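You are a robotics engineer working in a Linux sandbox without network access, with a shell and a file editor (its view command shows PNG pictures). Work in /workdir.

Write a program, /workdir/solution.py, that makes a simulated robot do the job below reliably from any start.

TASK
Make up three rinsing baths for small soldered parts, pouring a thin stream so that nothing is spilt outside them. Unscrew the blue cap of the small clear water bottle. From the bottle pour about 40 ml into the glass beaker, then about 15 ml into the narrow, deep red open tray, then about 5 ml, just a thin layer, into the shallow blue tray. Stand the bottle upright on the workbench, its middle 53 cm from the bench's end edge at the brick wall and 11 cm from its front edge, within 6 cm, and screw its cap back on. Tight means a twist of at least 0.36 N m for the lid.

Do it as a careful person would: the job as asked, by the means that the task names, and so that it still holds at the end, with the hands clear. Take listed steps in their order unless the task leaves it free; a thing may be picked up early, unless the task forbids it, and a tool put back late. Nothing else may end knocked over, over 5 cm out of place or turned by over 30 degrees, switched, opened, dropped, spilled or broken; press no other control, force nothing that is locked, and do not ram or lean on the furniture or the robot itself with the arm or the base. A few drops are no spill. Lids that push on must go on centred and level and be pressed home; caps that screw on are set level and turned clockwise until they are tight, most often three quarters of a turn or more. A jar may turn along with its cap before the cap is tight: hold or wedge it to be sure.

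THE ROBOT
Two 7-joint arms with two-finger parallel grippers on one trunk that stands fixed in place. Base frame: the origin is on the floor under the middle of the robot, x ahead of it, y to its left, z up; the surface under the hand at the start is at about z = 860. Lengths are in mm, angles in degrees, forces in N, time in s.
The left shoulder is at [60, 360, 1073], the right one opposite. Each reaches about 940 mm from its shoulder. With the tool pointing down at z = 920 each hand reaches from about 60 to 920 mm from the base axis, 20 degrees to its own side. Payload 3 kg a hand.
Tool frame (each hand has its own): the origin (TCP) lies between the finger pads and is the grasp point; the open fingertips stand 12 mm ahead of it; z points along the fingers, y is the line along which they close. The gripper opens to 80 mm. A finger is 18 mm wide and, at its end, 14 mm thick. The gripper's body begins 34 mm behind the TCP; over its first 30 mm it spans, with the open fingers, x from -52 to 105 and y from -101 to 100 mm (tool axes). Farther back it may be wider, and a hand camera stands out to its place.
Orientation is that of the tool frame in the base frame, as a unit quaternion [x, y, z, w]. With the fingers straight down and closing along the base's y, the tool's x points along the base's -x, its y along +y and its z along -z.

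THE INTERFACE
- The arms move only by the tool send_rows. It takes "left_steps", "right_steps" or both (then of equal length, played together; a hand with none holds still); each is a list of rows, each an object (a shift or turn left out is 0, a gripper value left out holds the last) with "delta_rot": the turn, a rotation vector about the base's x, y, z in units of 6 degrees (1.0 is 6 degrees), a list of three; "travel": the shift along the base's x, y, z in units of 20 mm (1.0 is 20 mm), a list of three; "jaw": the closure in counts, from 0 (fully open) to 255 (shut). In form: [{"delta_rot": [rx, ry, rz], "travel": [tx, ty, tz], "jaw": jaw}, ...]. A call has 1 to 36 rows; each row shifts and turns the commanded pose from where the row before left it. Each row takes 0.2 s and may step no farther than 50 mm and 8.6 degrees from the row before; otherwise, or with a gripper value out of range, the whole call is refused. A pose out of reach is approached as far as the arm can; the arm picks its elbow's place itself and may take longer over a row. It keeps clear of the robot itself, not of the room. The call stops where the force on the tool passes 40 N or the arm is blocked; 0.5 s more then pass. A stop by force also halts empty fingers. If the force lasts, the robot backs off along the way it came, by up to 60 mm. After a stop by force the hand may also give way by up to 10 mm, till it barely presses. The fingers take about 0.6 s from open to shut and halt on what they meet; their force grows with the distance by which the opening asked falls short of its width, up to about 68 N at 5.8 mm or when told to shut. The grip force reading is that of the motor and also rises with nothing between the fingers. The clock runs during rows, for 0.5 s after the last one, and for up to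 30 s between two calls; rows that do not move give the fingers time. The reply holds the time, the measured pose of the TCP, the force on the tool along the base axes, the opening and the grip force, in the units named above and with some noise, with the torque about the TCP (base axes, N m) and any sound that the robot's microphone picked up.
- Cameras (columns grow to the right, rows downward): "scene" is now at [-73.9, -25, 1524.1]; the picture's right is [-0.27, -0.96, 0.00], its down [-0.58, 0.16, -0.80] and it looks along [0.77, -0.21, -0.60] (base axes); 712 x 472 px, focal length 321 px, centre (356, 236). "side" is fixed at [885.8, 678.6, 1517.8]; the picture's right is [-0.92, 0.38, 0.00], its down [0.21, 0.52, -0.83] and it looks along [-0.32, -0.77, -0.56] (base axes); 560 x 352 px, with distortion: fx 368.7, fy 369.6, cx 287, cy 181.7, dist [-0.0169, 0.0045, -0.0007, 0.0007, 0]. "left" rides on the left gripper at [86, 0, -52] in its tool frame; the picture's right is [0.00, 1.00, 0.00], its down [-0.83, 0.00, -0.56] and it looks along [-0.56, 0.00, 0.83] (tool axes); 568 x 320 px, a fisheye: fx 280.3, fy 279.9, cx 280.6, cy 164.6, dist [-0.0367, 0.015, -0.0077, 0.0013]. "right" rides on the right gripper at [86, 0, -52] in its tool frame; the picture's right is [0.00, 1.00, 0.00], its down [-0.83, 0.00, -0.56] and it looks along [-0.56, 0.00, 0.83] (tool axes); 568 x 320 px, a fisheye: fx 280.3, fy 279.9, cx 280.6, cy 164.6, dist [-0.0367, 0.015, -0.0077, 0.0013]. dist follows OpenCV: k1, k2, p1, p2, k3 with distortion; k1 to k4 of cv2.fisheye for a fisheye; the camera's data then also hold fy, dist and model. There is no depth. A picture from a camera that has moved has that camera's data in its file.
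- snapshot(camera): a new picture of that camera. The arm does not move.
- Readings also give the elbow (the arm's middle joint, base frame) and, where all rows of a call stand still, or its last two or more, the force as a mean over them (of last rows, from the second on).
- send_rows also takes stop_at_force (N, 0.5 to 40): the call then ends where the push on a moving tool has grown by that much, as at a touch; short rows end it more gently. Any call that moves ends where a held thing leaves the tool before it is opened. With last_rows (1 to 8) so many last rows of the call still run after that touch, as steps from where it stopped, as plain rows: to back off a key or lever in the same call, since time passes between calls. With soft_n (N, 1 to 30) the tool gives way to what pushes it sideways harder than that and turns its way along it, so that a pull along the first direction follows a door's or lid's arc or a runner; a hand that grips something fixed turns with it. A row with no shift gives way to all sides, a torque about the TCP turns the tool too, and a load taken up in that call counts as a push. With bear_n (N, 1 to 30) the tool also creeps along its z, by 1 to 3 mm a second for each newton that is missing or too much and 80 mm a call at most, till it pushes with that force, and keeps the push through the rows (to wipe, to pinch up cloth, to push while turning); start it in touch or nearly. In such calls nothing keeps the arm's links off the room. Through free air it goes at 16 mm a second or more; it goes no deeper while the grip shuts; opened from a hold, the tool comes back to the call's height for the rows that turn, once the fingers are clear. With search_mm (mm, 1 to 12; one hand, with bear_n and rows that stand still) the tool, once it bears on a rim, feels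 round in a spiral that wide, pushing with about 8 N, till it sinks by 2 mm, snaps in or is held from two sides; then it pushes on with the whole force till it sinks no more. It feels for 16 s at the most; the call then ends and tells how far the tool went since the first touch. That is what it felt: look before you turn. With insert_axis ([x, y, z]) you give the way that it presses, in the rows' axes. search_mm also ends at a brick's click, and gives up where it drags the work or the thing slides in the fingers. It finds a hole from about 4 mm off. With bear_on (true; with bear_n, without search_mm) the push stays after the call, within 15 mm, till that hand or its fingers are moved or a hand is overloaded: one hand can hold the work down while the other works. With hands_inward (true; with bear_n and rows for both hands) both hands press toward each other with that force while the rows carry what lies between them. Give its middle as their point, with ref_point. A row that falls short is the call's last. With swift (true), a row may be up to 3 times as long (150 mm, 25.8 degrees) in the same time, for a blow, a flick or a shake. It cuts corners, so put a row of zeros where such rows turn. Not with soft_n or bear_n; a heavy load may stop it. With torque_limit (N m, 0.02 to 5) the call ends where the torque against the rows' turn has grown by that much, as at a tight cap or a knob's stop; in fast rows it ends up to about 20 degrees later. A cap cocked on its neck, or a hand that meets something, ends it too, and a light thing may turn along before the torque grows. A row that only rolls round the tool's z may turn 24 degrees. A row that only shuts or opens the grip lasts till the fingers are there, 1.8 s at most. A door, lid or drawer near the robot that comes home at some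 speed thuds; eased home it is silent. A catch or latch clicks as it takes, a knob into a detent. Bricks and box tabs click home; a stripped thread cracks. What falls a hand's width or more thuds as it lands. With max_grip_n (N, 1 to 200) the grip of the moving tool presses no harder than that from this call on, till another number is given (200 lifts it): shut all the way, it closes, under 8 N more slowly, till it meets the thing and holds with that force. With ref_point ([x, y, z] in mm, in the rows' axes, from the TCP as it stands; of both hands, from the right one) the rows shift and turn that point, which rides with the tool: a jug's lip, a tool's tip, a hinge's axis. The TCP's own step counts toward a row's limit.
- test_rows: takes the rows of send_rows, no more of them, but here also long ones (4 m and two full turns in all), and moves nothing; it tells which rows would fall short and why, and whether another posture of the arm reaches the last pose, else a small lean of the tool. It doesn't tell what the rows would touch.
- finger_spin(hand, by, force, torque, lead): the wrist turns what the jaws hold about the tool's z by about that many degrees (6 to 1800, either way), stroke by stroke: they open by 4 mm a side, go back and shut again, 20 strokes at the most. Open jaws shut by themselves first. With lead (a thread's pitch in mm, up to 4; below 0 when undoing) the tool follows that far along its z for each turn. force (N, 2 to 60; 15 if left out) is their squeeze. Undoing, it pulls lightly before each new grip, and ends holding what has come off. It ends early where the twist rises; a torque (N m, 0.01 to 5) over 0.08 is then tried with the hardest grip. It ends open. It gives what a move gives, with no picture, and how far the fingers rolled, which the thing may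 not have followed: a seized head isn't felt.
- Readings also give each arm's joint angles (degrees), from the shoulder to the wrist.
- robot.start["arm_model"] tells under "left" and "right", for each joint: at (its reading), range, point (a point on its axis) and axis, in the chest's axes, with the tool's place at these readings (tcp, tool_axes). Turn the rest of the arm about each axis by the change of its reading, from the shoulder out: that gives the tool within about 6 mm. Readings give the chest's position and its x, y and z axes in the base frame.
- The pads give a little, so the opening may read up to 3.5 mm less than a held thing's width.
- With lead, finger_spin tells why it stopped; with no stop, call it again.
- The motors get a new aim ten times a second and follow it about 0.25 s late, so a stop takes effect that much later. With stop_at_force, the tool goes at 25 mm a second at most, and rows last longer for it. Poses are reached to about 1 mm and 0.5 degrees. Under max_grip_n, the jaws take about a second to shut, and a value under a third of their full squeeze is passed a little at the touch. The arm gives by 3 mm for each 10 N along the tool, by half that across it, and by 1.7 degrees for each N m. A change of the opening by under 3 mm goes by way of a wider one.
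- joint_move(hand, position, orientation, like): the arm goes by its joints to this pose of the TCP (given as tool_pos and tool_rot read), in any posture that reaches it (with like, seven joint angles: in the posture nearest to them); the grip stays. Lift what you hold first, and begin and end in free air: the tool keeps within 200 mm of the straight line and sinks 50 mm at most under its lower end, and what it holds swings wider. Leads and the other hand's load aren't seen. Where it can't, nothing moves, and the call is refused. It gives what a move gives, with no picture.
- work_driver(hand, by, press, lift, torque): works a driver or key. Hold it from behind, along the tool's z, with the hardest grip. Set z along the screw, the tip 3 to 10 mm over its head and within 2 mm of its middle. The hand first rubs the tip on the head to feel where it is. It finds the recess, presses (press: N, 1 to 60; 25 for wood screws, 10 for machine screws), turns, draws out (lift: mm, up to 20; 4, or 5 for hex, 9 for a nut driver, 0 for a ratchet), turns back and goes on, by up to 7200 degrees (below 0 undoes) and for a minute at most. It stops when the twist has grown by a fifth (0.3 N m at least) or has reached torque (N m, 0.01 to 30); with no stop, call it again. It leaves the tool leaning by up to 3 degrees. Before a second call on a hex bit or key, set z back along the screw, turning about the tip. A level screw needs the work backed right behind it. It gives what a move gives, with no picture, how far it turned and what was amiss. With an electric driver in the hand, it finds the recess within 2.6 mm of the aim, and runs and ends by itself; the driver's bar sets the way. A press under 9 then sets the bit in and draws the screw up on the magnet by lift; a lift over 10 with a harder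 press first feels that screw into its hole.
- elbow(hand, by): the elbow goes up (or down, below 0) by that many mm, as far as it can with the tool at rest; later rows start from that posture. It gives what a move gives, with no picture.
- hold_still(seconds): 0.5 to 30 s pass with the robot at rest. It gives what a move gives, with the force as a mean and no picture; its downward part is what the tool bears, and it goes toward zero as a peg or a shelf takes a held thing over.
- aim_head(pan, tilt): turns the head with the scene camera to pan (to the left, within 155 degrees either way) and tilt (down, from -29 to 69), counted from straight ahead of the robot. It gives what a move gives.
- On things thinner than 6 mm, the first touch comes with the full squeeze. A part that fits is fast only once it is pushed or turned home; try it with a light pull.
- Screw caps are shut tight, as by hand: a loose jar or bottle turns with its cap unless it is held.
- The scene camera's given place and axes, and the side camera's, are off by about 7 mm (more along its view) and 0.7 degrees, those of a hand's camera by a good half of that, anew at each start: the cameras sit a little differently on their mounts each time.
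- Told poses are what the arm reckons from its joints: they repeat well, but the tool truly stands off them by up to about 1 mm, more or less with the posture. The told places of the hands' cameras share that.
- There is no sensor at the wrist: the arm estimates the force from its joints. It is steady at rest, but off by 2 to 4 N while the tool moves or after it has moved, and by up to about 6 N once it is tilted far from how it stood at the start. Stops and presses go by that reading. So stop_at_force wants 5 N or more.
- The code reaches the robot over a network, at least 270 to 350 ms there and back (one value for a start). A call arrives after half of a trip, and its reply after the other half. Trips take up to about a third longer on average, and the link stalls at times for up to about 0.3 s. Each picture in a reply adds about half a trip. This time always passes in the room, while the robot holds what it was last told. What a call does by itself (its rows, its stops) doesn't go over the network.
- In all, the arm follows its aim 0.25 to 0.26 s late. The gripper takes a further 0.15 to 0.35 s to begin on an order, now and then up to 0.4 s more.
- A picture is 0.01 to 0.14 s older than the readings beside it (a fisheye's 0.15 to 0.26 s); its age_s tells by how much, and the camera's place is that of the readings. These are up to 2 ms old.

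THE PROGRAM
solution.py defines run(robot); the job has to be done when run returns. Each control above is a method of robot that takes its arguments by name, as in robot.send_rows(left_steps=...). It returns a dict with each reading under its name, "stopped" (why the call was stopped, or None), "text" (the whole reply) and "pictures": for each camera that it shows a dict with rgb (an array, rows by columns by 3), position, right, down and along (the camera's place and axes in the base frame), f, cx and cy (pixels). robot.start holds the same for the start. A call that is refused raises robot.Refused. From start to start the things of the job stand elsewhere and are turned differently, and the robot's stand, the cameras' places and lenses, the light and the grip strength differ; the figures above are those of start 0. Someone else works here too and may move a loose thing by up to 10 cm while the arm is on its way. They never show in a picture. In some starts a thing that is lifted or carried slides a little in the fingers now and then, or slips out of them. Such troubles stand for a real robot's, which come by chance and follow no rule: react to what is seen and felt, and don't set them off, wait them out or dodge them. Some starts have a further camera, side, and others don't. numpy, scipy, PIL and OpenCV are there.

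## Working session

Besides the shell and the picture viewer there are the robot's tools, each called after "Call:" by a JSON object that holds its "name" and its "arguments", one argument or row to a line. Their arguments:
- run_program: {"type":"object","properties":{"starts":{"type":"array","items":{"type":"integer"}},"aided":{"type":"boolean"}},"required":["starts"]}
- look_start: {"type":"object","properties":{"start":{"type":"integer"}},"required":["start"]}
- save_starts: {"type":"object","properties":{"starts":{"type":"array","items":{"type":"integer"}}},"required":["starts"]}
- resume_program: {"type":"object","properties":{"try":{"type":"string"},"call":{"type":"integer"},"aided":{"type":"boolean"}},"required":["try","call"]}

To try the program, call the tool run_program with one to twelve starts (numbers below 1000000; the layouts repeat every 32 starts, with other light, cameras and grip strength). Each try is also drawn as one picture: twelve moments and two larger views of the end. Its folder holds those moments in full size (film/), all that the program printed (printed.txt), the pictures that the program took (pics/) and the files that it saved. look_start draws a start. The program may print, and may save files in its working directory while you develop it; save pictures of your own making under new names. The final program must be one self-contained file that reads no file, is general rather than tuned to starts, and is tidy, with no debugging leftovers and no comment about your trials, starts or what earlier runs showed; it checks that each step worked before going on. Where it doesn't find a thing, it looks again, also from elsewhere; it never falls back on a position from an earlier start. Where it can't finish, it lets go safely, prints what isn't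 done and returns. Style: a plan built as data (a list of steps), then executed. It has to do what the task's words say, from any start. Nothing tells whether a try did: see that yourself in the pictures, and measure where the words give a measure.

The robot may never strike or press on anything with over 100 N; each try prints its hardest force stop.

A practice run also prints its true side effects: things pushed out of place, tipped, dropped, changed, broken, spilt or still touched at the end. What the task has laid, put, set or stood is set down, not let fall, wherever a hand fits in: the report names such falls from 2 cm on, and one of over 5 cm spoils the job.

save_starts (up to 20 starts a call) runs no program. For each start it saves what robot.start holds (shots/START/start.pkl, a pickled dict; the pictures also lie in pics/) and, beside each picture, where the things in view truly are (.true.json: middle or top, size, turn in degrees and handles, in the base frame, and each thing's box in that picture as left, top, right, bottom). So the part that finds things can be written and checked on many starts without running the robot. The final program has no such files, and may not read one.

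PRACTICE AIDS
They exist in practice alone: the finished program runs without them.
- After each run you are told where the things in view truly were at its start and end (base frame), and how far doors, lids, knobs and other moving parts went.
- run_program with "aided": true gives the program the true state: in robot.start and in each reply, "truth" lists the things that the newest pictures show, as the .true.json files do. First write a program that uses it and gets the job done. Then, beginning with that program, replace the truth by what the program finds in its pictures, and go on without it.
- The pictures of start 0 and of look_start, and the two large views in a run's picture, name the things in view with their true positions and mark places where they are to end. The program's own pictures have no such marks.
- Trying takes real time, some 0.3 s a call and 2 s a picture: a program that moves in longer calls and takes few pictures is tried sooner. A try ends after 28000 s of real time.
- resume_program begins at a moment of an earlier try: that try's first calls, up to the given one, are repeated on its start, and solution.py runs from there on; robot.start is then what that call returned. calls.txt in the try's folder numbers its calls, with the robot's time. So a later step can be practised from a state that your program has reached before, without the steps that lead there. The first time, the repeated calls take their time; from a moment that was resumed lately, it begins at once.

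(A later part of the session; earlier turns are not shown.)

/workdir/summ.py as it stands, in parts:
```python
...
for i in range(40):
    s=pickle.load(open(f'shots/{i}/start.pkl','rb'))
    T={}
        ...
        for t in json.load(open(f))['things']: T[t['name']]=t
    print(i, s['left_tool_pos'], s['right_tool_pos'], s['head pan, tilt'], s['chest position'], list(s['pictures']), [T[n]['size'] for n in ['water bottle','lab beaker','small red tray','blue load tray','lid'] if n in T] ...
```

```bash
cd /workdir; mkdir -p v; cat > mont.py <<'E'
import pickle, numpy as np, cv2, sys
def mont(ims, cols, scale=1.0):
    ims=[cv2.resize(i,None,fx=scale,fy=scale,interpolation=cv2.INTER_AREA if scale<1 else cv2.INTER_CUBIC) if scale!=1 else i for i in ims]
    h=max(i.shape[0] for i in ims); w=max(i.shape[1] for i in ims)
    rows=(len(ims)+cols-1)//cols
    M=np.zeros((rows*h,cols*w,3),np.uint8)
    for k,i in enumerate(ims):
        if i.ndim==2: i=np.dstack([i]*3)
        M[(k//cols)*h:(k//cols)*h+i.shape[0],(k%cols)*w:(k%cols)*w+i.shape[1]]=i
    return M
if __name__=='__main__':
    cam=sys.argv[1]; ids=[int(a) for a in sys.argv[3:]]
    ims=[]
    for i in ids:
        s=pickle.load(open(f'shots/{i}/start.pkl','rb'))
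        im=s['pictures'][cam]['rgb'][:,:,::-1].copy()
        cv2.putText(im,str(i),(5,20),0,0.7,(0,255,0),2)
        ims.append(im)
    cv2.imwrite(sys.argv[2],mont(ims,3))
E
python3 mont.py scene v/a.png 1 2 3 4 5 8 14 22 23; python3 mont.py right v/b.png 1 2 3 4 5 8 14 22 23 28 29 30;  python3 mont.py left v/c.png 1 2 3 4 5 8 14 22 23 28 29 30
```

```text
(no output)
```

View /workdir/v/a.png

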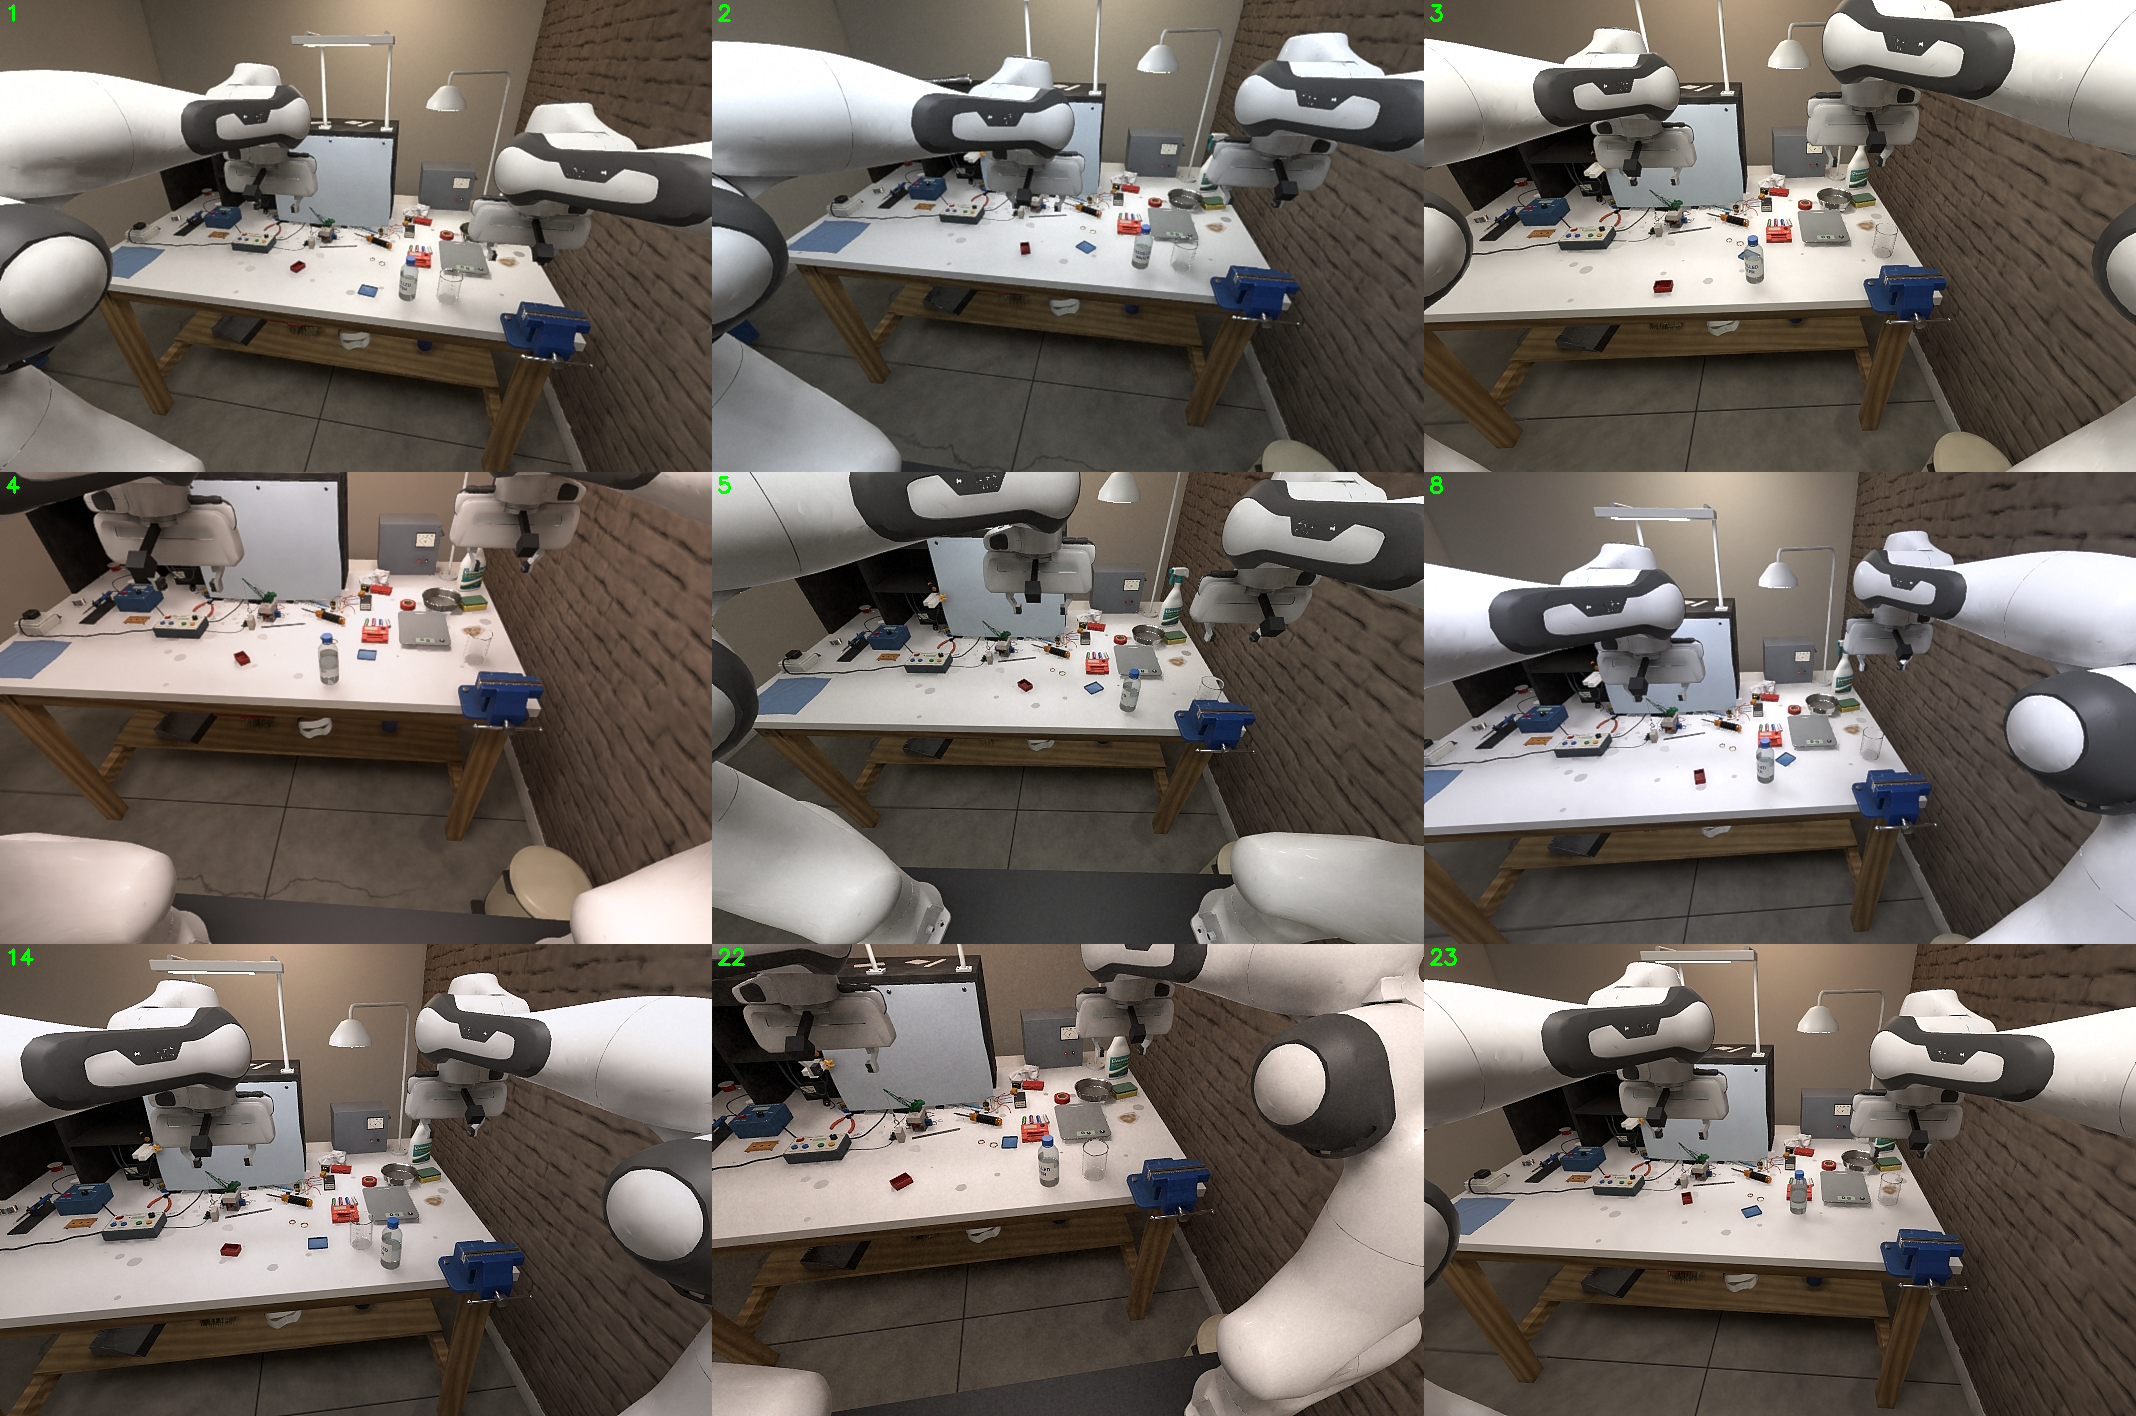

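View /workdir/v/b.png

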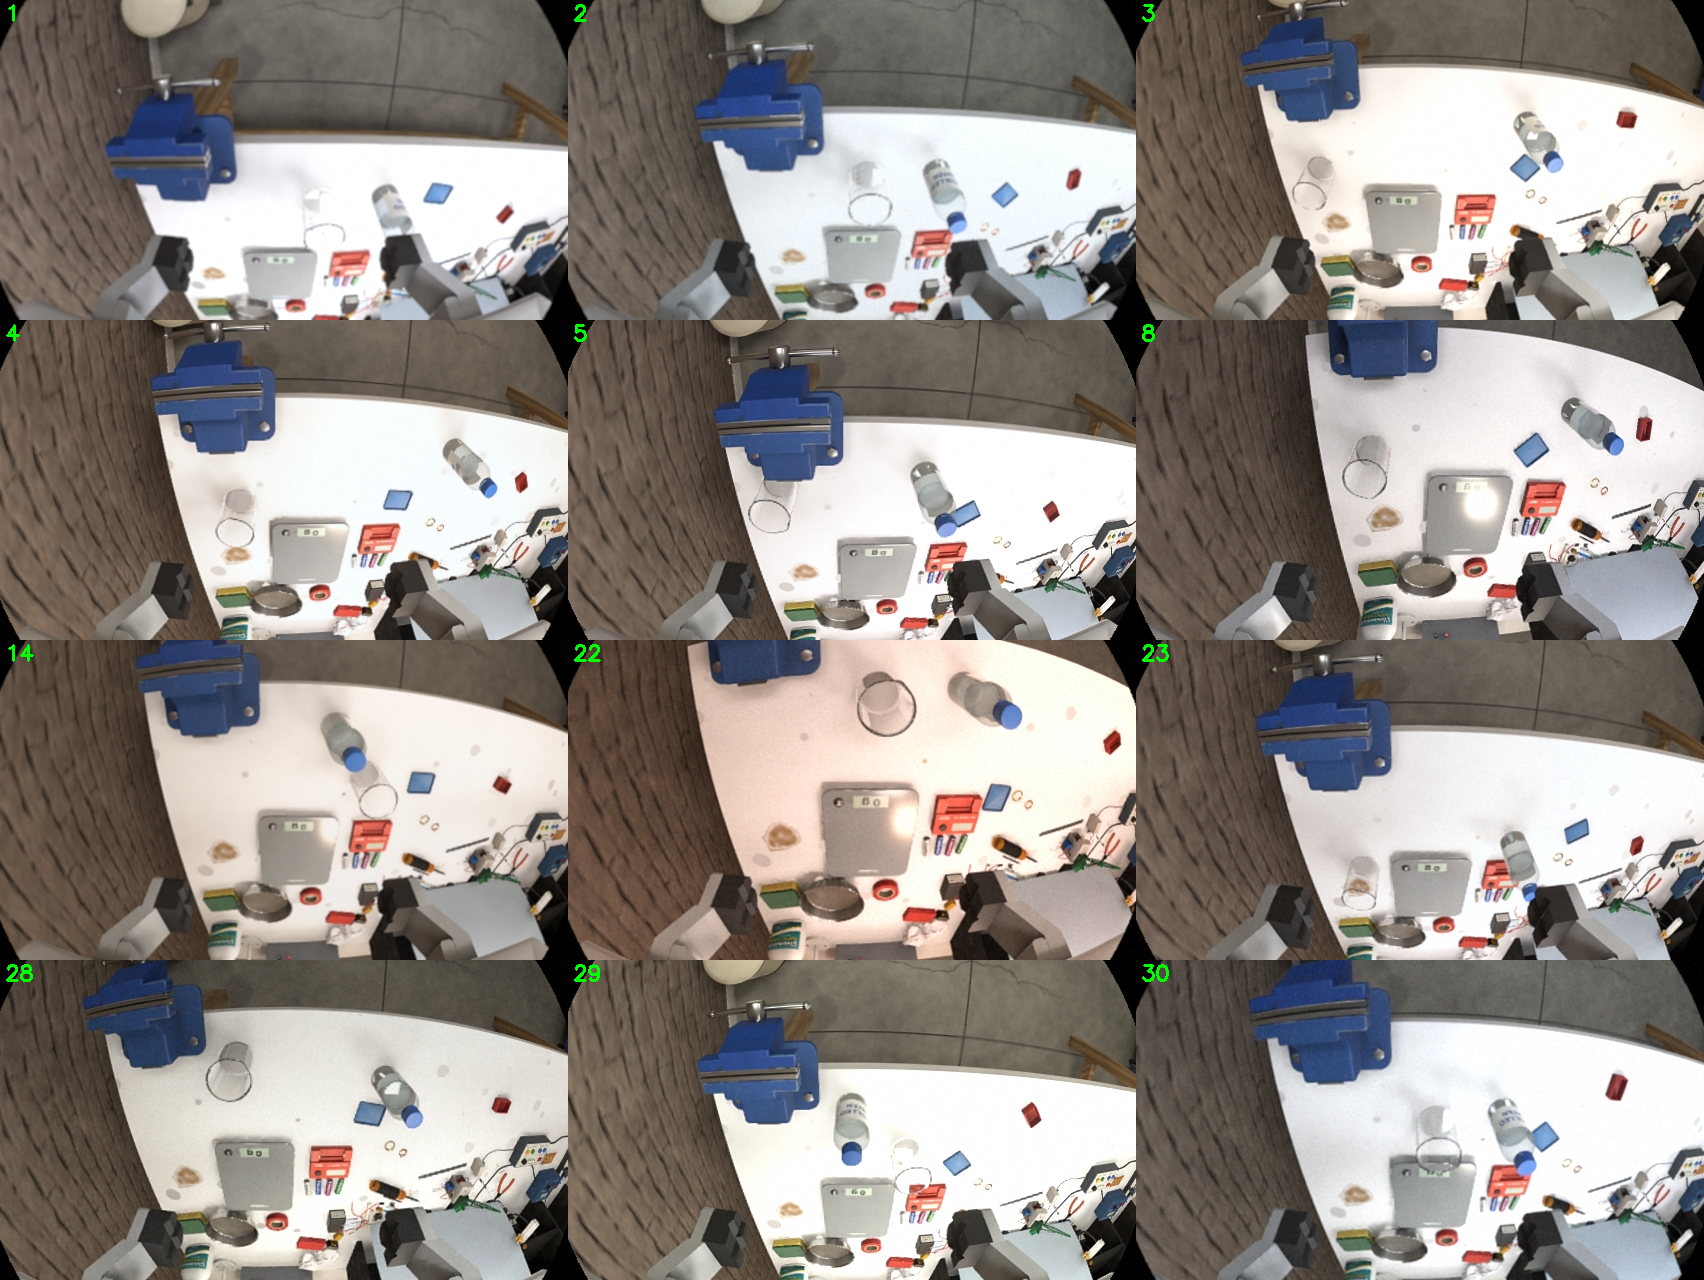

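View /workdir/v/c.png

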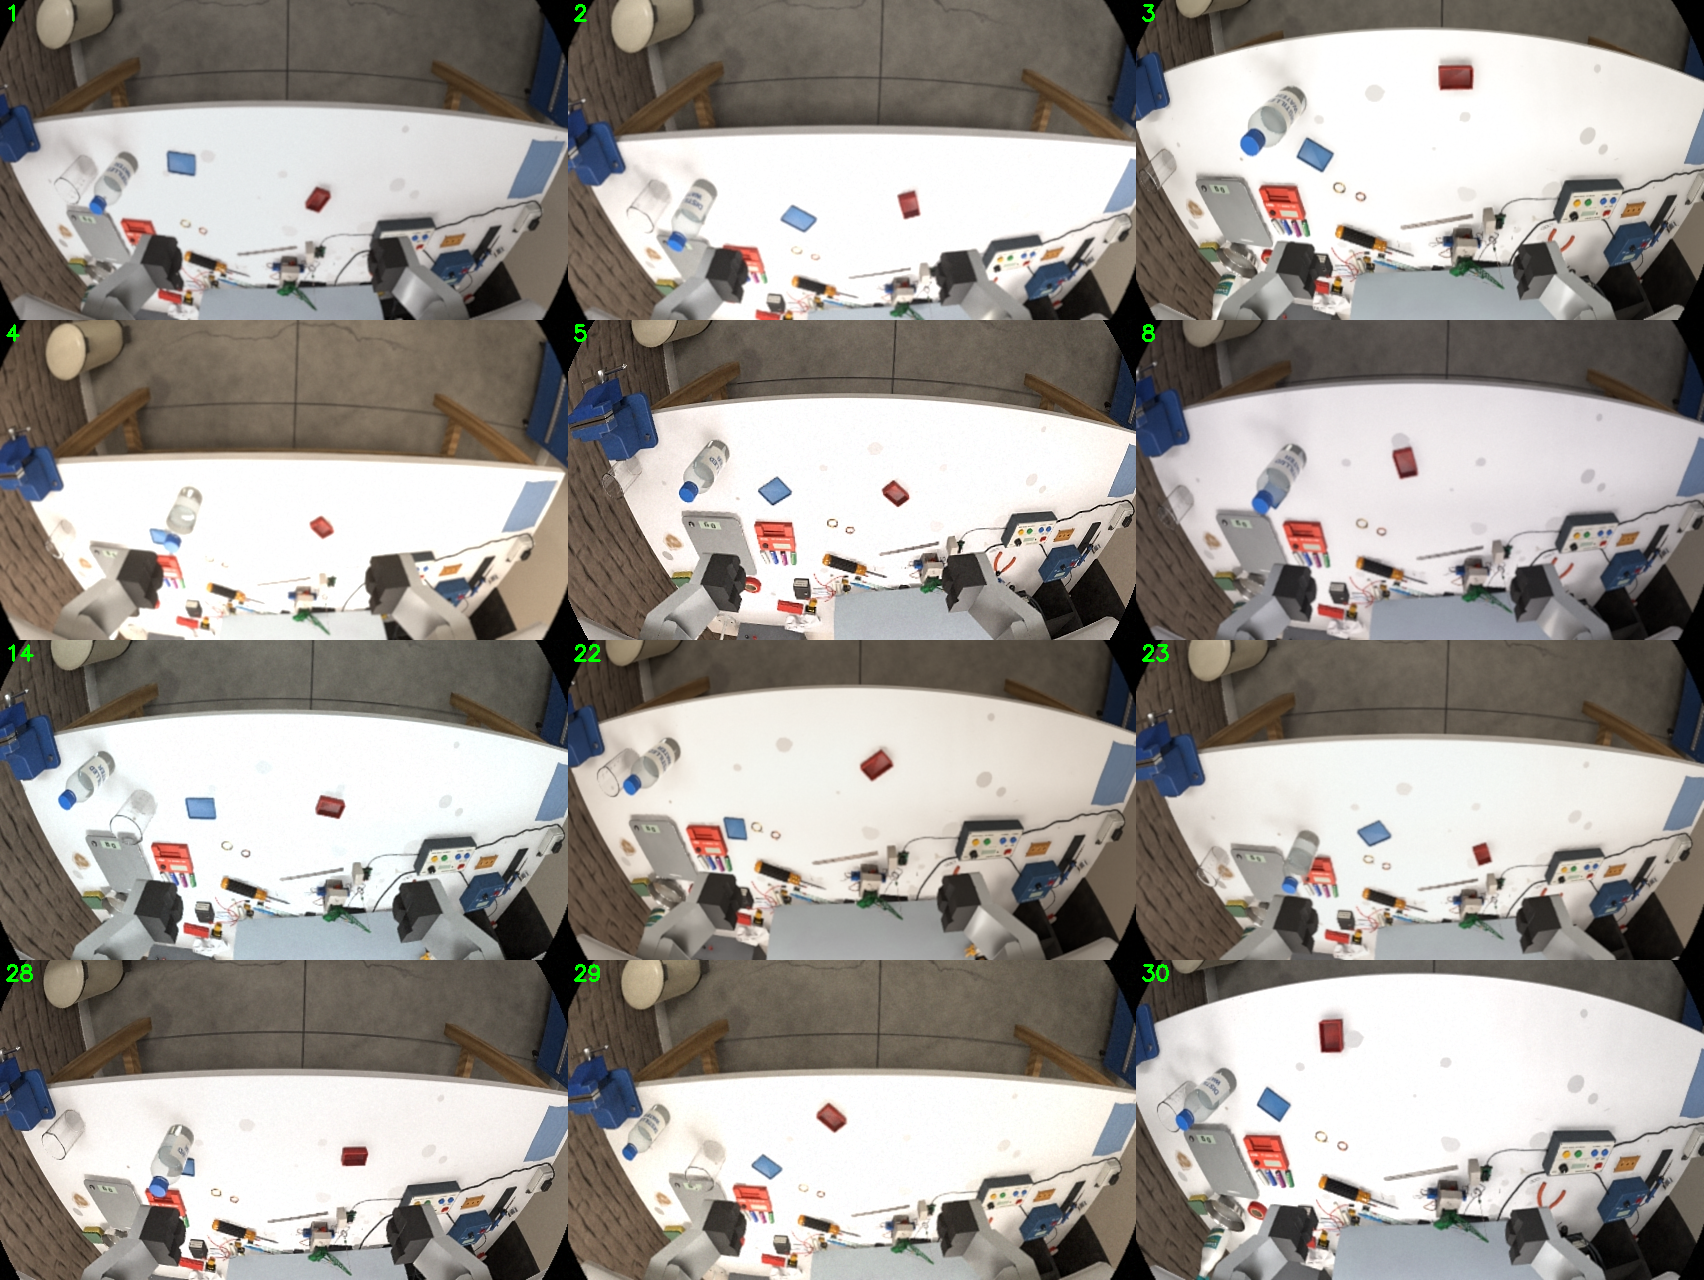

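```bash
cd /workdir; mkdir -p dev; cat > dev/base.py <<'E'
import math, time, pickle
import numpy as np, cv2
from scipy.spatial.transform import Rotation as Rot

def rv(v): return Rot.from_rotvec(np.asarray(v,float),degrees=True).as_matrix()
def rz(a): return rv([0,0,a])
def ry(a): return rv([0,a,0])
def rx(a): return rv([a,0,0])
def unit(v):
    v=np.asarray(v,float); return v/np.linalg.norm(v)
DOWN=np.array([[-1.,0,0],[0,1,0],[0,0,-1]])
SIDE=np.array([[0.,0,1],[0,-1,0],[1,0,0]])   # z ahead, x up

class Kin:
    def __init__(s,start,hand):
        m=start['arm_model'][hand]
        C=np.array(start['chest axes'],float).T; c=np.array(start['chest position'],float)
        s.at=np.array(m['at']); s.lo,s.hi=np.array(m['range']).T
        s.pt=np.array(m['point'])@C.T+c; s.ax=np.array([unit(a) for a in m['axis']])@C.T
        s.tcp=C@np.array(m['tcp'])+c
        U,_,V=np.linalg.svd(C@np.array(m['tool_axes']).T); s.R=U@V
    def fk(s,q):
        R=np.eye(3); t=np.zeros(3); P=[];A=[];F=[]
        for i in range(7):
            p=R@s.pt[i]+t; a=R@s.ax[i]; P.append(p);A.append(a)
            Q=cv2.Rodrigues(a*math.radians(q[i]-s.at[i]))[0]
            R=Q@R; t=Q@(t-p)+p; F.append((R,t))
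        return R@s.tcp+t,R@s.R,np.array(P),np.array(A)
    def ik(s,p,R,q0,iters=60,margin=3):
        q=np.array(q0,float)
        for _ in range(iters):
            t,Q,P,A=s.fk(q)
            e=np.r_[(p-t)/200,cv2.Rodrigues(R@Q.T)[0].ravel()]
            if np.linalg.norm(e)<1e-3: return q
            J=np.vstack([np.cross(A,t-P).T/200,A.T])
            free=np.ones(7,bool)
            for k in range(3):
                Jf=J*free
                d=np.degrees(Jf.T@np.linalg.solve(Jf@Jf.T+2e-3*np.eye(6),e))
                bad=((q>=s.hi-margin)&(d>0))|((q<=s.lo+margin)&(d<0))
                if not bad.any(): break
                free&=~bad
            d*=min(1,15/max(1e-9,abs(d).max()))
            q=np.clip(q+d,s.lo+margin,s.hi-margin)
        return None

class Rig:
    def __init__(s,robot):
        s.r=robot; s.last=dict(robot.start); s.n=0
    def take(s,rep):
        s.last.update({k:v for k,v in rep.items()}); return rep
    def pos(s,h): return np.array(s.last[h+'_tool_pos'],float)
    def rot(s,h): return Rot.from_quat(s.last[h+'_tool_rot']).as_matrix()
    def q(s,h): return np.array(s.last[h+'_joint angles'],float)
    def rows(s,h,p,R=None,mm=40,deg=8,jaw=None,p0=None,R0=None):
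        p0=s.pos(h) if p0 is None else p0; R0=s.rot(h) if R0 is None else R0
        d=np.asarray(p,float)-p0
        w=np.zeros(3) if R is None else Rot.from_matrix(R@R0.T).as_rotvec(degrees=True)
        n=max(1,math.ceil(max(np.linalg.norm(d)/mm,np.linalg.norm(w)/deg)))
        row={'travel':(d/n/20).tolist(),'delta_rot':(w/n/6).tolist()}
        if jaw is not None: row['jaw']=jaw
        return [dict(row) for _ in range(n)]
    def send(s,h,rows,**kw):
        for i in range(0,len(rows),36):
            rep=s.take(s.r.send_rows(**{h+'_steps':rows[i:i+36]},**kw))
            if rep['stopped']: print('STOP',h,rep['stopped']); break
        return rep
    def move(s,h,p,R=None,mm=40,deg=8,jaw=None,**kw):
        rep=s.send(h,s.rows(h,p,R,mm,deg,jaw),**kw)
        return rep
    def err(s,h,p,R):
        return np.round(s.pos(h)-p,1),np.round(Rot.from_matrix(s.rot(h)@R.T).as_rotvec(degrees=True),2)
    def jaw(s,h,j,**kw): return s.send(h,[{'jaw':j}],**kw)
    def jmove(s,h,p,R,like=None):
        kw={} if like is None else {'like':[float(a) for a in like]}
        return s.take(s.r.joint_move(hand=h,position=[float(a) for a in p],orientation=Rot.from_matrix(R).as_quat().tolist(),**kw))
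    def snap(s,cam,name=None):
        rep=s.take(s.r.snapshot(camera=cam)); pic=rep['pictures'][cam]
        if name: pickle.dump({'pic':pic,'read':{k:v for k,v in s.last.items() if k not in('pictures','text')}},open(name+'.pkl','wb'))
        return pic
    def truth(s):
        T={}
        t=s.last.get('truth')
        return t
E
cat > dev/e1.py <<'E'
def run(robot):
    g=Rig(robot)
    print(robot.start.get('truth'))
    print([a for a in dir(robot) if not a.startswith('_')])
    rep=g.move('left',[560,300,1200],DOWN)
    print(rep['text']); print(list(rep), list(rep['pictures']))
    t=robot.test_rows(left_steps=g.rows('left',[900,300,900],DOWN)); print(t)
    # right hand: side pose near the front edge
    K=Kin(robot.start,'right')
    p=np.array([560,-20,1000.]); R=rz(30)@SIDE
    rep=g.jmove('right',p,R); print(rep['text'])
    g.snap('right','a1'); g.snap('scene','a2'); g.snap('side','a3'); g.snap('left','a4')
    rep=g.move('right',[620,20,940],R); print(rep['text'])
    g.snap('right','a5'); g.snap('scene','a6'); g.snap('side','a7')
    rep=g.move('left',[600,200,1050],rz(-120)@DOWN); print(rep['text'])
    g.snap('left','a8')
    print(g.last.get('truth'))
E
cat dev/base.py dev/e1.py > solution.py
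```

```text
(no output)
```

Call:
{"name": "run_program", "arguments": {
  "starts": [0],
  "aided": true
}}

```text
start 0: the program crashed; ended at 2 s after 3 calls; force stops 0; side effects: none; picture: runs/003_start0/film.png
truly, at the start (base frame, mm): water bottle middle [768.0, 103.0, 934.0], turned -18.0 degrees; lab beaker middle [701.0, -206.0, 907.0], turned 143.0 degrees; small red tray middle [762.0, 224.0, 870.0], turned 35.0 degrees; blue load tray middle [682.0, 181.0, 864.0], turned -62.0 degrees; workbench right end top [780.0, -120.0, 860.0], turned -90.0 degrees; vice jaw middle [545.0, -320.0, 930.0], slid to 0.0 (shut 0.0, open 80.0); vice screw bar middle [470.0, -320.0, 906.0], turned to 0.0 degrees (shut 0.0, open 200.0); lid middle [768.0, 103.0, 1003.0], turned -18.0 degrees; parts scale tare button middle [879.0, -215.0, 879.0], slid to -0.0 (shut 0.0, open 2.0)
truly, at the end (base frame, mm): water bottle middle [768.0, 103.0, 934.0], turned -18.0 degrees; lab beaker middle [701.0, -206.0, 907.0], turned 143.0 degrees; small red tray middle [762.0, 224.0, 870.0], turned 35.0 degrees; blue load tray middle [682.0, 181.0, 864.0], turned -62.0 degrees; workbench right end top [780.0, -120.0, 860.0], turned -90.0 degrees; vice jaw middle [545.0, -320.0, 930.0], slid to 0.0 (shut 0.0, open 80.0); lid middle [768.0, 103.0, 1003.0], turned -18.0 degrees; vice screw bar middle [470.0, -320.0, 906.0], turned to 0.0 degrees (shut 0.0, open 200.0); parts scale tare button middle [879.0, -215.0, 879.0], slid to -0.0 (shut 0.0, open 2.0)
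truly, parts that move: vice jaw slides from 0 (shut) to 80 (open) mm: 0 at the start, 0 to 0 on the way, 0 at the end; vice screw bar turns from 0 (shut) to 200 (open) degrees: 0 at the start, 0 to 0 on the way, 0 at the end; parts scale tare button slides from 0 (shut) to 2 (open) mm: -0 at the start, -0 to -0 on the way, -0 at the end
 axes)', 'left hand would fall short': 'row 11, 12 (row 11: the arm is stretched; short by 13.0 mm and 0.0 degrees; no clear posture reaches the last pose from here; it does with the tool turned by [0.0, -30.0, 0.0] degrees about the base axes)', 'truth': [{'name': 'water bottle', 'centre': [768.0, 103.0, 934.0], 'size': [56.0, 56.0, 148.0], 'yaw': -18.0, 'tilt': 0, 'foot_top_z': [860.0, 1008.0]}, {'name': 'lab beaker', 'centre': [701.0, -206.0, 907.0], 'size': [75.0, 71.0, 95.0], 'yaw': 143.0, 'tilt': 0, 'foot_top_z': [860.0, 955.0]}, {'name': 'small red tray', 'centre': [762.0, 224.0, 870.0], 'size': [34.0, 50.0, 20.0], 'yaw': 35.0, 'tilt': 0, 'foot_top_z': [860.0, 880.0]}, {'name': 'blue load tray', 'centre': [682.0, 181.0, 864.0], 'size': [60.0, 50.0, 8.0], 'yaw': -62.0, 'tilt': 0, 'foot_top_z': [860.0, 868.0]}, {'name': 'workbench right end', 'top': [780.0, -120.0, 860.0], 'size': [600.0, 220.0], 'yaw': -90.0}, {'name': 'vice jaw', 'centre': [545.0, -320.0, 930.0], 'moves': 'slides', 'axis': [-1.0, 0.0, 0.0], 'now': 0.0, 'shut_open': [0.0, 80.0]}, {'name': 'lid', 'centre': [768.0, 103.0, 1003.0], 'size': [30.0, 30.0, 16.0], 'yaw': -18.0, 'tilt': 0, 'foot_top_z': [995.0, 1011.0]}, {'name': 'vice screw bar', 'centre': [470.0, -320.0, 906.0], 'handles': [[468.0, -320.0, 906.0]], 'moves': 'turns', 'axis': [-1.0, 0.0, 0.0], 'pivot': [486.0, -320.0, 906.0], 'now': 0.0, 'shut_open': [0.0, 200.0]}, {'name': 'parts scale tare button', 'centre':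 [879.0, -215.0, 879.0], 'handles': [[879.0, -215.0, 881.0]], 'moves': 'slides', 'axis': [0.0, 0.0, -1.0], 'now': -0.0, 'shut_open': [0.0, 2.0]}], 'pictures': {}}
Traceback (most recent call last):
  File "solution.py", line 95, in run
    rep=g.jmove('right',p,R); print(rep['text'])
  File "solution.py", line 76, in jmove
    return s.take(s.r.joint_move(hand=h,position=[float(a) for a in p],orientation=Rot.from_matrix(R).as_quat().tolist(),**kw))
                  ~~~~~~~~~~~~~~^^^^^^^^^^^^^^^^^^^^^^^^^^^^^^^^^^^^^^^^^^^^^^^^^^^^^^^^^^^^^^^^^^^^^^^^^^^^^^^^^^^^^^^^^^^^^^
Refused: it found no way there; nothing moved
```

```bash
cd /workdir; ls -R runs/003_start0; cat runs/003_start0/calls.txt; cut -c1-700 runs/003_start0/printed.txt | head -40
```

```text
runs/003_start0:
calls.txt
film
film.png
pics
printed.txt
solution.py

runs/003_start0/film:
00_0s.png
01_0s.png
02_0s.png
03_0s.png
04_0s.png
05_0s.png
06_2s.png
07_2s.png
08_2s.png
09_2s.png
10_2s.png
11_2s.png

runs/003_start0/pics:
000_left.json
000_left.png
000_right.json
000_right.png
000_scene.json
000_scene.png
000_side.json
000_side.png
1 1.3 s send_rows
2 1.6 s test_rows
[{'name': 'water bottle', 'centre': [768.0, 103.0, 934.0], 'size': [56.0, 56.0, 148.0], 'yaw': -18.0, 'tilt': 0, 'foot_top_z': [860.0, 1008.0]}, {'name': 'lab beaker', 'centre': [701.0, -206.0, 907.0], 'size': [75.0, 71.0, 95.0], 'yaw': 143.0, 'tilt': 0, 'foot_top_z': [860.0, 955.0]}, {'name': 'small red tray', 'centre': [762.0, 224.0, 870.0], 'size': [34.0, 50.0, 20.0], 'yaw': 35.0, 'tilt': 0, 'foot_top_z': [860.0, 880.0]}, {'name': 'blue load tray', 'centre': [682.0, 181.0, 864.0], 'size': [60.0, 50.0, 8.0], 'yaw': -62.0, 'tilt': 0, 'foot_top_z': [860.0, 868.0]}, {'name': 'workbench right end', 'top': [780.0, -120.0, 860.0], 'size': [600.0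, 220.0], 'yaw': -90.0}, {'name': 'vice jaw', 'cent
['Refused', 'start']
time_s: 1.3
left_tool_pos: [559.6, 300.2, 1199.9]
left_tool_rot: [0.0, 1.0, -0.001, -0.001]
left_wrist_force: [-0.6, -0.6, 0.1]
left_moment: [0.06, -0.09, -0.14]
left_grip_width: 80.0
left_grasp_force: 0.0
left_joint angles: [3.4, -10.6, 3.1, 111.5, 0.7, 79.2, 6.3]
left_elbow: [83.0, 353.9, 1399.3]
right_tool_pos: [596.2, -155.1, 1209.8]
right_tool_rot: [0.001, 1.0, 0.001, 0.001]
right_wrist_force: [0.9, -0.5, 1.2]
right_moment: [0.12, 0.11, -0.07]
right_grip_width: 80.0
right_grasp_force: 0.2
right_joint angles: [16.0, 2.2, 5.0, 95.4, -0.2, 82.3, 21.1]
right_elbow: [149.1, -327.1, 1385.9]
left joints allow a turn about the tool's z of: [220.0, -110.0]
chest position: [-0.4, -0.1, 1072.8]
chest axes: [[1.0, 0.0, 0.0003], [0.0, 1.0, 0.0001], [-0.0003, -0.0001, 1.0]]
head pan, tilt: [-15.5, 36.9]
['stopped', 'text', 'time_s', 'left_tool_pos', 'left_tool_rot', 'left_wrist_force', 'left_moment', 'left_grip_width', 'left_grasp_force', 'left_joint angles', 'left_elbow', 'right_tool_pos', 'right_tool_rot', 'right_wrist_force', 'right_moment', 'right_grip_width', 'right_grasp_force', 'right_joint angles', 'right_elbow', "left joints allow a turn about the tool's z of", 'chest position', 'chest axes', 'head pan, tilt', 'truth', 'pictures'] []
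{'stopped': None, 'text': 'left hand would fall short: row 11, 12 (row 11: the arm is stretched; short by 13.0 mm and 0.0 degrees; no clear posture reaches the last pose from here; it does with the tool turned by [0.0, -30.0, 0.0] degrees about the base axes)', 'left hand would fall short': 'row 11, 12 (row 11: the arm is stretched; short by 13.0 mm and 0.0 degrees; no clear posture reaches the last pose from here; it does with the tool turned by [0.0, -30.0, 0.0] degrees about the base axes)', 'truth': [{'name': 'water bottle', 'centre': [768.0, 103.0, 934.0], 'size': [56.0, 56.0, 148.0], 'yaw': -18.0, 'tilt': 0, 'foot_top_z': [860.0, 1008.0]}, {'name': 'lab beaker', 'centre': [701.0, -206.
Traceback (most recent call last):
  File "solution.py", line 95, in run
    rep=g.jmove('right',p,R); print(rep['text'])
  File "solution.py", line 76, in jmove
    return s.take(s.r.joint_move(hand=h,position=[float(a) for a in p],orientation=Rot.from_matrix(R).as_quat().tolist(),**kw))
                  ~~~~~~~~~~~~~~^^^^^^^^^^^^^^^^^^^^^^^^^^^^^^^^^^^^^^^^^^^^^^^^^^^^^^^^^^^^^^^^^^^^^^^^^^^^^^^^^^^^^^^^^^^^^^
```

```bash
cd /workdir; cat > dev/study.py <<'E'
import sys; sys.path.insert(0,'dev')
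from base import *
np.set_printoptions(precision=0,suppress=True,linewidth=200)
st=pickle.load(open('shots/0/start.pkl','rb'))
K={h:Kin(st,h) for h in('left','right')}
def sols(h,p,R,n=150,seed=0):
    k=K[h]; rng=np.random.default_rng(seed); out=[]
    for _ in range(n):
        q0=rng.uniform(k.lo,k.hi); q0[0]*=0.4; q0[2]*=0.6
        q=k.ik(np.array(p,float),R,q0)
        if q is not None and abs(q[0])<110 and abs(q[2])<130: out.append(q)
    out.sort(key=lambda q:(q[4]>0,q[6]))
    keep=[]
    for q in out:
        if all(abs(q-o).max()>12 for o in keep): keep.append(q)
    return keep
def show(h,p,R):
    for q in sols(h,p,R):
        t,Q,P,A=K[h].fk(q)
        print('  q',q,'elbow',P[3],'wrist',P[4])
if __name__=='__main__':
    for yaw in (0,30,60):
        print('right yaw',yaw); show('right',[700,0,930],rz(yaw)@SIDE)
E
python3 dev/study.py
```

```text
right yaw 0
  q [ -13.   56.   55.  112. -161.   81.  -48.] elbow [ 355. -358. 1212.] wrist [493. -66. 988.]
  q [   4.   43.   36.  111. -150.   74.  -36.] elbow [ 320. -293. 1258.] wrist [ 493.  -52. 1001.]
  q [  17.   39.   22.  110. -144.   70.  -30.] elbow [ 296. -256. 1272.] wrist [ 493.  -44. 1006.]
  q [  29.   37.    9.  109. -140.   66.  -26.] elbow [ 276. -226. 1278.] wrist [ 493.  -38. 1009.]
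  q [  41.   37.   -4.  108. -136.   61.  -21.] elbow [ 256. -198. 1278.] wrist [ 493.  -32. 1012.]
  q [  54.   38.  -19.  107. -132.   56.  -17.] elbow [ 233. -167. 1272.] wrist [ 493.  -25. 1014.]
  q [  70.   45.  -38.  106. -126.   48.  -10.] elbow [ 199. -125. 1252.] wrist [ 493.  -15. 1017.]
  q [  81.   53.  -52.  104. -121.   39.   -4.] elbow [ 167.  -89. 1221.] wrist [ 493.   -6. 1018.]
  q [ -90.  -66.  115.  102. -116.   28.    4.] elbow [ 137.  -58. 1171.] wrist [ 493.    6. 1018.]
  q [  93.   74.  -71.  101. -113.   21.    9.] elbow [ 123.  -46. 1136.] wrist [ 493.   13. 1017.]
  q [ -85.  -82.  103.  100. -110.   14.   14.] elbow [ 114.  -39. 1099.] wrist [ 493.   21. 1015.]
  q [  96.   95.  -86.   97. -108.    3.   23.] elbow [ 108.  -39. 1039.] wrist [ 493.   35. 1011.]
  q [ -84.  -96.   93.   97. -108.    3.   24.] elbow [ 108.  -39. 1035.] wrist [ 493.   36. 1010.]
  q [  89.   94.  -65.   98.   72.  -26. -157.] elbow [ 138.  -48. 1017.] wrist [493. -35. 849.]
  q [ -91.  -94.  115.   98.   72.  -26. -156.] elbow [ 137.  -48. 1016.] wrist [493. -35. 849.]
right yaw 30
  q [  98.   90.  -76.  109. -161.   43.   71.] elbow [  97.  -36. 1052.] wrist [479. -31. 959.]
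  q [ -82.  -91.  104.  109. -161.   43.   71.] elbow [  97.  -36. 1051.] wrist [479. -31. 958.]
  q [-40.  95.  78. 108. 160.  40. -75.] elbow [ 352. -500. 1027.] wrist [ 563. -177.  952.]
right yaw 60
  q [ -31.   96.   66.   96.  -80.  -24. -197.] elbow [ 365. -457. 1007.] wrist [ 574. -166.  846.]
  q [-38.  96.  87.  98. 101.   2. -17.] elbow [ 359. -486. 1036.] wrist [ 619. -192. 1014.]
  q [-36.  81.  77. 100. 106.  14.  -9.] elbow [ 362. -480. 1102.] wrist [ 609. -186. 1017.]
  q [-32.  68.  67. 102. 111.  25.  -3.] elbow [ 359. -458. 1159.] wrist [ 600. -181. 1018.]
  q [-22.  53.  52. 104. 119.  39.   6.] elbow [ 347. -408. 1221.] wrist [ 589. -175. 1018.]
  q [ -9.  44.  35. 106. 125.  49.  13.] elbow [ 331. -356. 1255.] wrist [ 580. -170. 1016.]
  q [  6.  38.  17. 107. 131.  57.  19.] elbow [ 314. -309. 1272.] wrist [ 572. -165. 1013.]
  q [ 18.  37.   4. 108. 135.  62.  23.] elbow [ 301. -277. 1277.] wrist [ 567. -162. 1011.]
  q [ 29.  37.  -8. 109. 138.  66.  26.] elbow [ 289. -248. 1277.] wrist [ 563. -160. 1009.]
  q [ 41.  39. -21. 109. 142.  70.  31.] elbow [ 275. -215. 1272.] wrist [ 558. -157. 1006.]
  q [ 57.  45. -39. 111. 150.  76.  39.] elbow [ 249. -163. 1252.] wrist [ 549. -152.  999.]
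  q [-109.  -56.  125.  112.  160.   82.   49.] elbow [ 218. -110. 1211.] wrist [ 539. -146.  988.]
  q [ 71.  56. -55. 112. 160.  82.  49.] elbow [ 217. -108. 1209.] wrist [ 539. -146.  988.]
```

```bash
cd /workdir; cat > dev/e1.py <<'E'
def short(g,h):
    print(h,g.pos(h),g.last[h+'_tool_rot'],g.q(h),'F',g.last[h+'_wrist_force'],g.last[h+'_moment'],'w',g.last[h+'_grip_width'],g.last[h+'_grasp_force'],'t',g.last['time_s'])
def run(robot):
    g=Rig(robot)
    g.move('left',[500,400,1200],DOWN)
    n=unit([1,0,-1])
    g.move('right',[600,-150,1120],rv(-90*n)@DOWN); short(g,'right')
    g.move('right',[640,-20,1050],SIDE); short(g,'right')
    g.snap('right','a1'); g.snap('scene','a2'); g.snap('side','a3')
    g.move('right',[640,20,940],SIDE); short(g,'right')
    g.snap('right','a5'); g.snap('scene','a6'); g.snap('side','a7')
    g.move('left',[620,300,1050],rz(-90)@DOWN); short(g,'left')
    g.move('left',[620,300,1000],rz(-90)@ry(-30)@DOWN); short(g,'left')
    g.snap('left','a8')
    g.move('left',[740,260,960],rz(-90)@ry(-40)@DOWN); short(g,'left')
    g.snap('left','a9')
    g.move('left',[740,300,1100],rz(-90)@DOWN); short(g,'left')
    g.move('right',[660,103,930],SIDE); short(g,'right')
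    g.snap('right','b1')
    g.move('right',[768,103,930],SIDE,mm=15); short(g,'right')
    g.snap('right','b2'); g.snap('side','b3'); g.snap('left','b4')
E
cat dev/base.py dev/e1.py > solution.py
cat > sh.py <<'E'
import sys,pickle,cv2,glob,os
from mont import mont
def load(f):
    if f.endswith('.pkl'): return pickle.load(open(f,'rb'))['pic']['rgb'][:,:,::-1].copy()
    return cv2.imread(f)
if __name__=='__main__':
    out=sys.argv[1]; cols=int(sys.argv[2]); sc=float(sys.argv[3]); ims=[]
    for f in sys.argv[4:]:
        crop=None
        if '@' in f: f,c=f.split('@'); crop=[int(a) for a in c.split(',')]
        im=load(f)
        if crop: im=im[crop[1]:crop[3],crop[0]:crop[2]].copy()
        im=cv2.resize(im,None,fx=sc,fy=sc,interpolation=cv2.INTER_CUBIC if sc>=1 else cv2.INTER_AREA)
        cv2.putText(im,os.path.basename(f)[:-4],(3,14),0,0.5,(0,200,0),1)
        ims.append(im)
    cv2.imwrite(out,mont(ims,cols))
E
```

```text
(no output)
```

Call:
{"name": "run_program", "arguments": {
  "starts": [0],
  "aided": true
}}

```text
start 0: the program ran to its end; ended at 29 s after 22 calls; force stops 0; side effects: none; picture: runs/004_start0/film.png
truly, at the start (base frame, mm): water bottle middle [768.0, 103.0, 934.0], turned -18.0 degrees; lab beaker middle [701.0, -206.0, 907.0], turned 143.0 degrees; small red tray middle [762.0, 224.0, 870.0], turned 35.0 degrees; blue load tray middle [682.0, 181.0, 864.0], turned -62.0 degrees; workbench right end top [780.0, -120.0, 860.0], turned -90.0 degrees; vice jaw middle [545.0, -320.0, 930.0], slid to 0.0 (shut 0.0, open 80.0); vice screw bar middle [470.0, -320.0, 906.0], turned to 0.0 degrees (shut 0.0, open 200.0); lid middle [768.0, 103.0, 1003.0], turned -18.0 degrees; parts scale tare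 button middle [879.0, -215.0, 879.0], slid to -0.0 (shut 0.0, open 2.0)
truly, at the end (base frame, mm): water bottle middle [768.0, 103.0, 934.0], turned -18.0 degrees; lab beaker middle [701.0, -206.0, 907.0], turned 143.0 degrees; small red tray middle [762.0, 224.0, 870.0], turned 35.0 degrees; blue load tray middle [682.0, 181.0, 864.0], turned -62.0 degrees; workbench right end top [780.0, -120.0, 860.0], turned -90.0 degrees; lid middle [768.0, 103.0, 1003.0], turned -18.0 degrees; brass wire coil middle [880.0, 144.0, 862.0], turned 130.0 degrees; copper wire coil middle [903.0, 182.0, 862.0], turned 90.0 degrees; cell tester middle [915.0, 5.0, 871.0], turned -90.0 degrees; test button middle [935.0, -22.0, 884.0], slid to -0.0 (shut 0.0, open 3.0); AA cell middle [996.0, 38.0, 867.0], turned -6.0 degrees; AA cell middle [1000.0, 12.0, 867.0], turned -1.0 degrees; big flat screwdriver middle [1030.0, 202.0, 875.0], turned 63.0 degrees; AA cell middle [996.0, -14.0, 867.0], turned 4.0 degrees; AA cell middle [1000.0, -40.0, 867.0], turned 9.0 degrees; hoist line middle [973.0, 445.0, 977.0], slid to 0.0 (shut -30.0, open 46.0)
truly, parts that move: vice jaw slides from 0 (shut) to 80 (open) mm: 0 at the start, 0 to 0 on the way, 0 at the end; vice screw bar turns from 0 (shut) to 200 (open) degrees: 0 at the start, 0 to 0 on the way, 0 at the end; parts scale tare button slides from 0 (shut) to 2 (open) mm: -0 at the start, -0 to -0 on the way, -0 at the end; test button slides from 0 (shut) to 3 (open) mm: -0 at the start, -0 to -0 on the way, -0 at the end; crane hook turns from -100 (shut) to 100 (open) degrees: -0 at the start, -0 to -0 on the way, -0 at the end; crane boom turns from 0 (shut) to 360 (open) degrees: -0 at the start, -0 to -0 on the way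, -0 at the end; hoist line slides from -30 (shut) to 46 (open) mm: 0 at the start, 0 to 0 on the way, 0 at the end
right [ 599.9 -150.  1119.7] [-0.5, 0.708, -0.5, 0.0] [ 26.2   5.4  11.8 114.8 -63.4  78.   -7.3] F [1.0, -1.0, 3.4] [0.25, 0.12, 0.13] w 80.0 0.0 t 5.5
right [ 639.7  -21.2 1049.7] [0.707, 0.0, 0.707, 0.0] [  29.3   14.6    9.6  124.1 -134.1   60.2  -30.4] F [-0.6, -2.0, 4.0] [0.05, 0.22, 0.35] w 80.0 0.1 t 8.8
right [640.5  20.5 940.1] [0.706, -0.001, 0.708, 0.0] [  33.    31.5   10.5  117.1 -135.    70.5  -25.9] F [1.0, -2.0, 3.9] [0.15, 0.31, 0.4] w 80.0 0.0 t 11.5
left [ 620.2  301.7 1049.8] [0.706, 0.708, 0.001, 0.0] [ 10.8   3.7  -4.9 117.2   0.3  59.  -84.2] F [-0.4, -1.3, 1.1] [0.12, -0.07, 0.01] w 80.0 0.0 t 16.9
left [ 619.2  299.2 1001.2] [0.684, 0.681, -0.183, 0.184] [   3.6    8.4   -5.4  120.4   37.2   58.3 -113.9] F [-0.5, -1.8, 0.9] [0.24, -0.06, -0.11] w 80.0 0.1 t 18.5
left [739.7 261.1 959. ] [0.663, 0.667, -0.241, 0.239] [   0.7   32.3   -1.4   92.9   46.1   64.4 -114.6] F [1.3, -0.2, 1.1] [0.01, -0.07, -0.17] w 80.0 0.1 t 20.8
left [ 740.3  299.8 1100.4] [0.707, 0.707, -0.003, 0.004] [ 14.6  24.  -12.3  81.7   5.7  74.6 -88.1] F [1.2, -0.1, 0.6] [-0.01, 0.07, -0.02] w 80.0 0.0 t 23.1
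right [660.  102.3 930.3] [0.707, -0.001, 0.707, 0.001] [  36.5   42.    12.2  100.9 -130.8   69.7  -33.4] F [1.5, -2.0, 3.6] [0.14, 0.14, 0.24] w 80.0 0.0 t 24.5
right [768.  103.8 930.4] [0.707, 0.001, 0.707, -0.001] [  32.8   54.4    9.3   77.6 -133.8   57.6  -38.8] F [-0.9, -1.1, 3.6] [0.05, 0.22, 0.21] w 80.0 0.1 t 27.4
```

```bash
cd /workdir; ls runs/004_start0; R=runs/004_start0; python3 sh.py v/a.png 2 1.6 $R/a8.pkl $R/a9.pkl $R/b1.pkl $R/b2.pkl $R/b3.pkl $R/b4.pkl; python3 sh.py v/b.png 2 1.3 $R/a2.pkl $R/a6.pkl $R/a3.pkl $R/a7.pkl
```

```text
a1.pkl
a2.pkl
a3.pkl
a5.pkl
a6.pkl
a7.pkl
a8.pkl
a9.pkl
b1.pkl
b2.pkl
b3.pkl
b4.pkl
calls.txt
film
film.png
pics
printed.txt
solution.py
```

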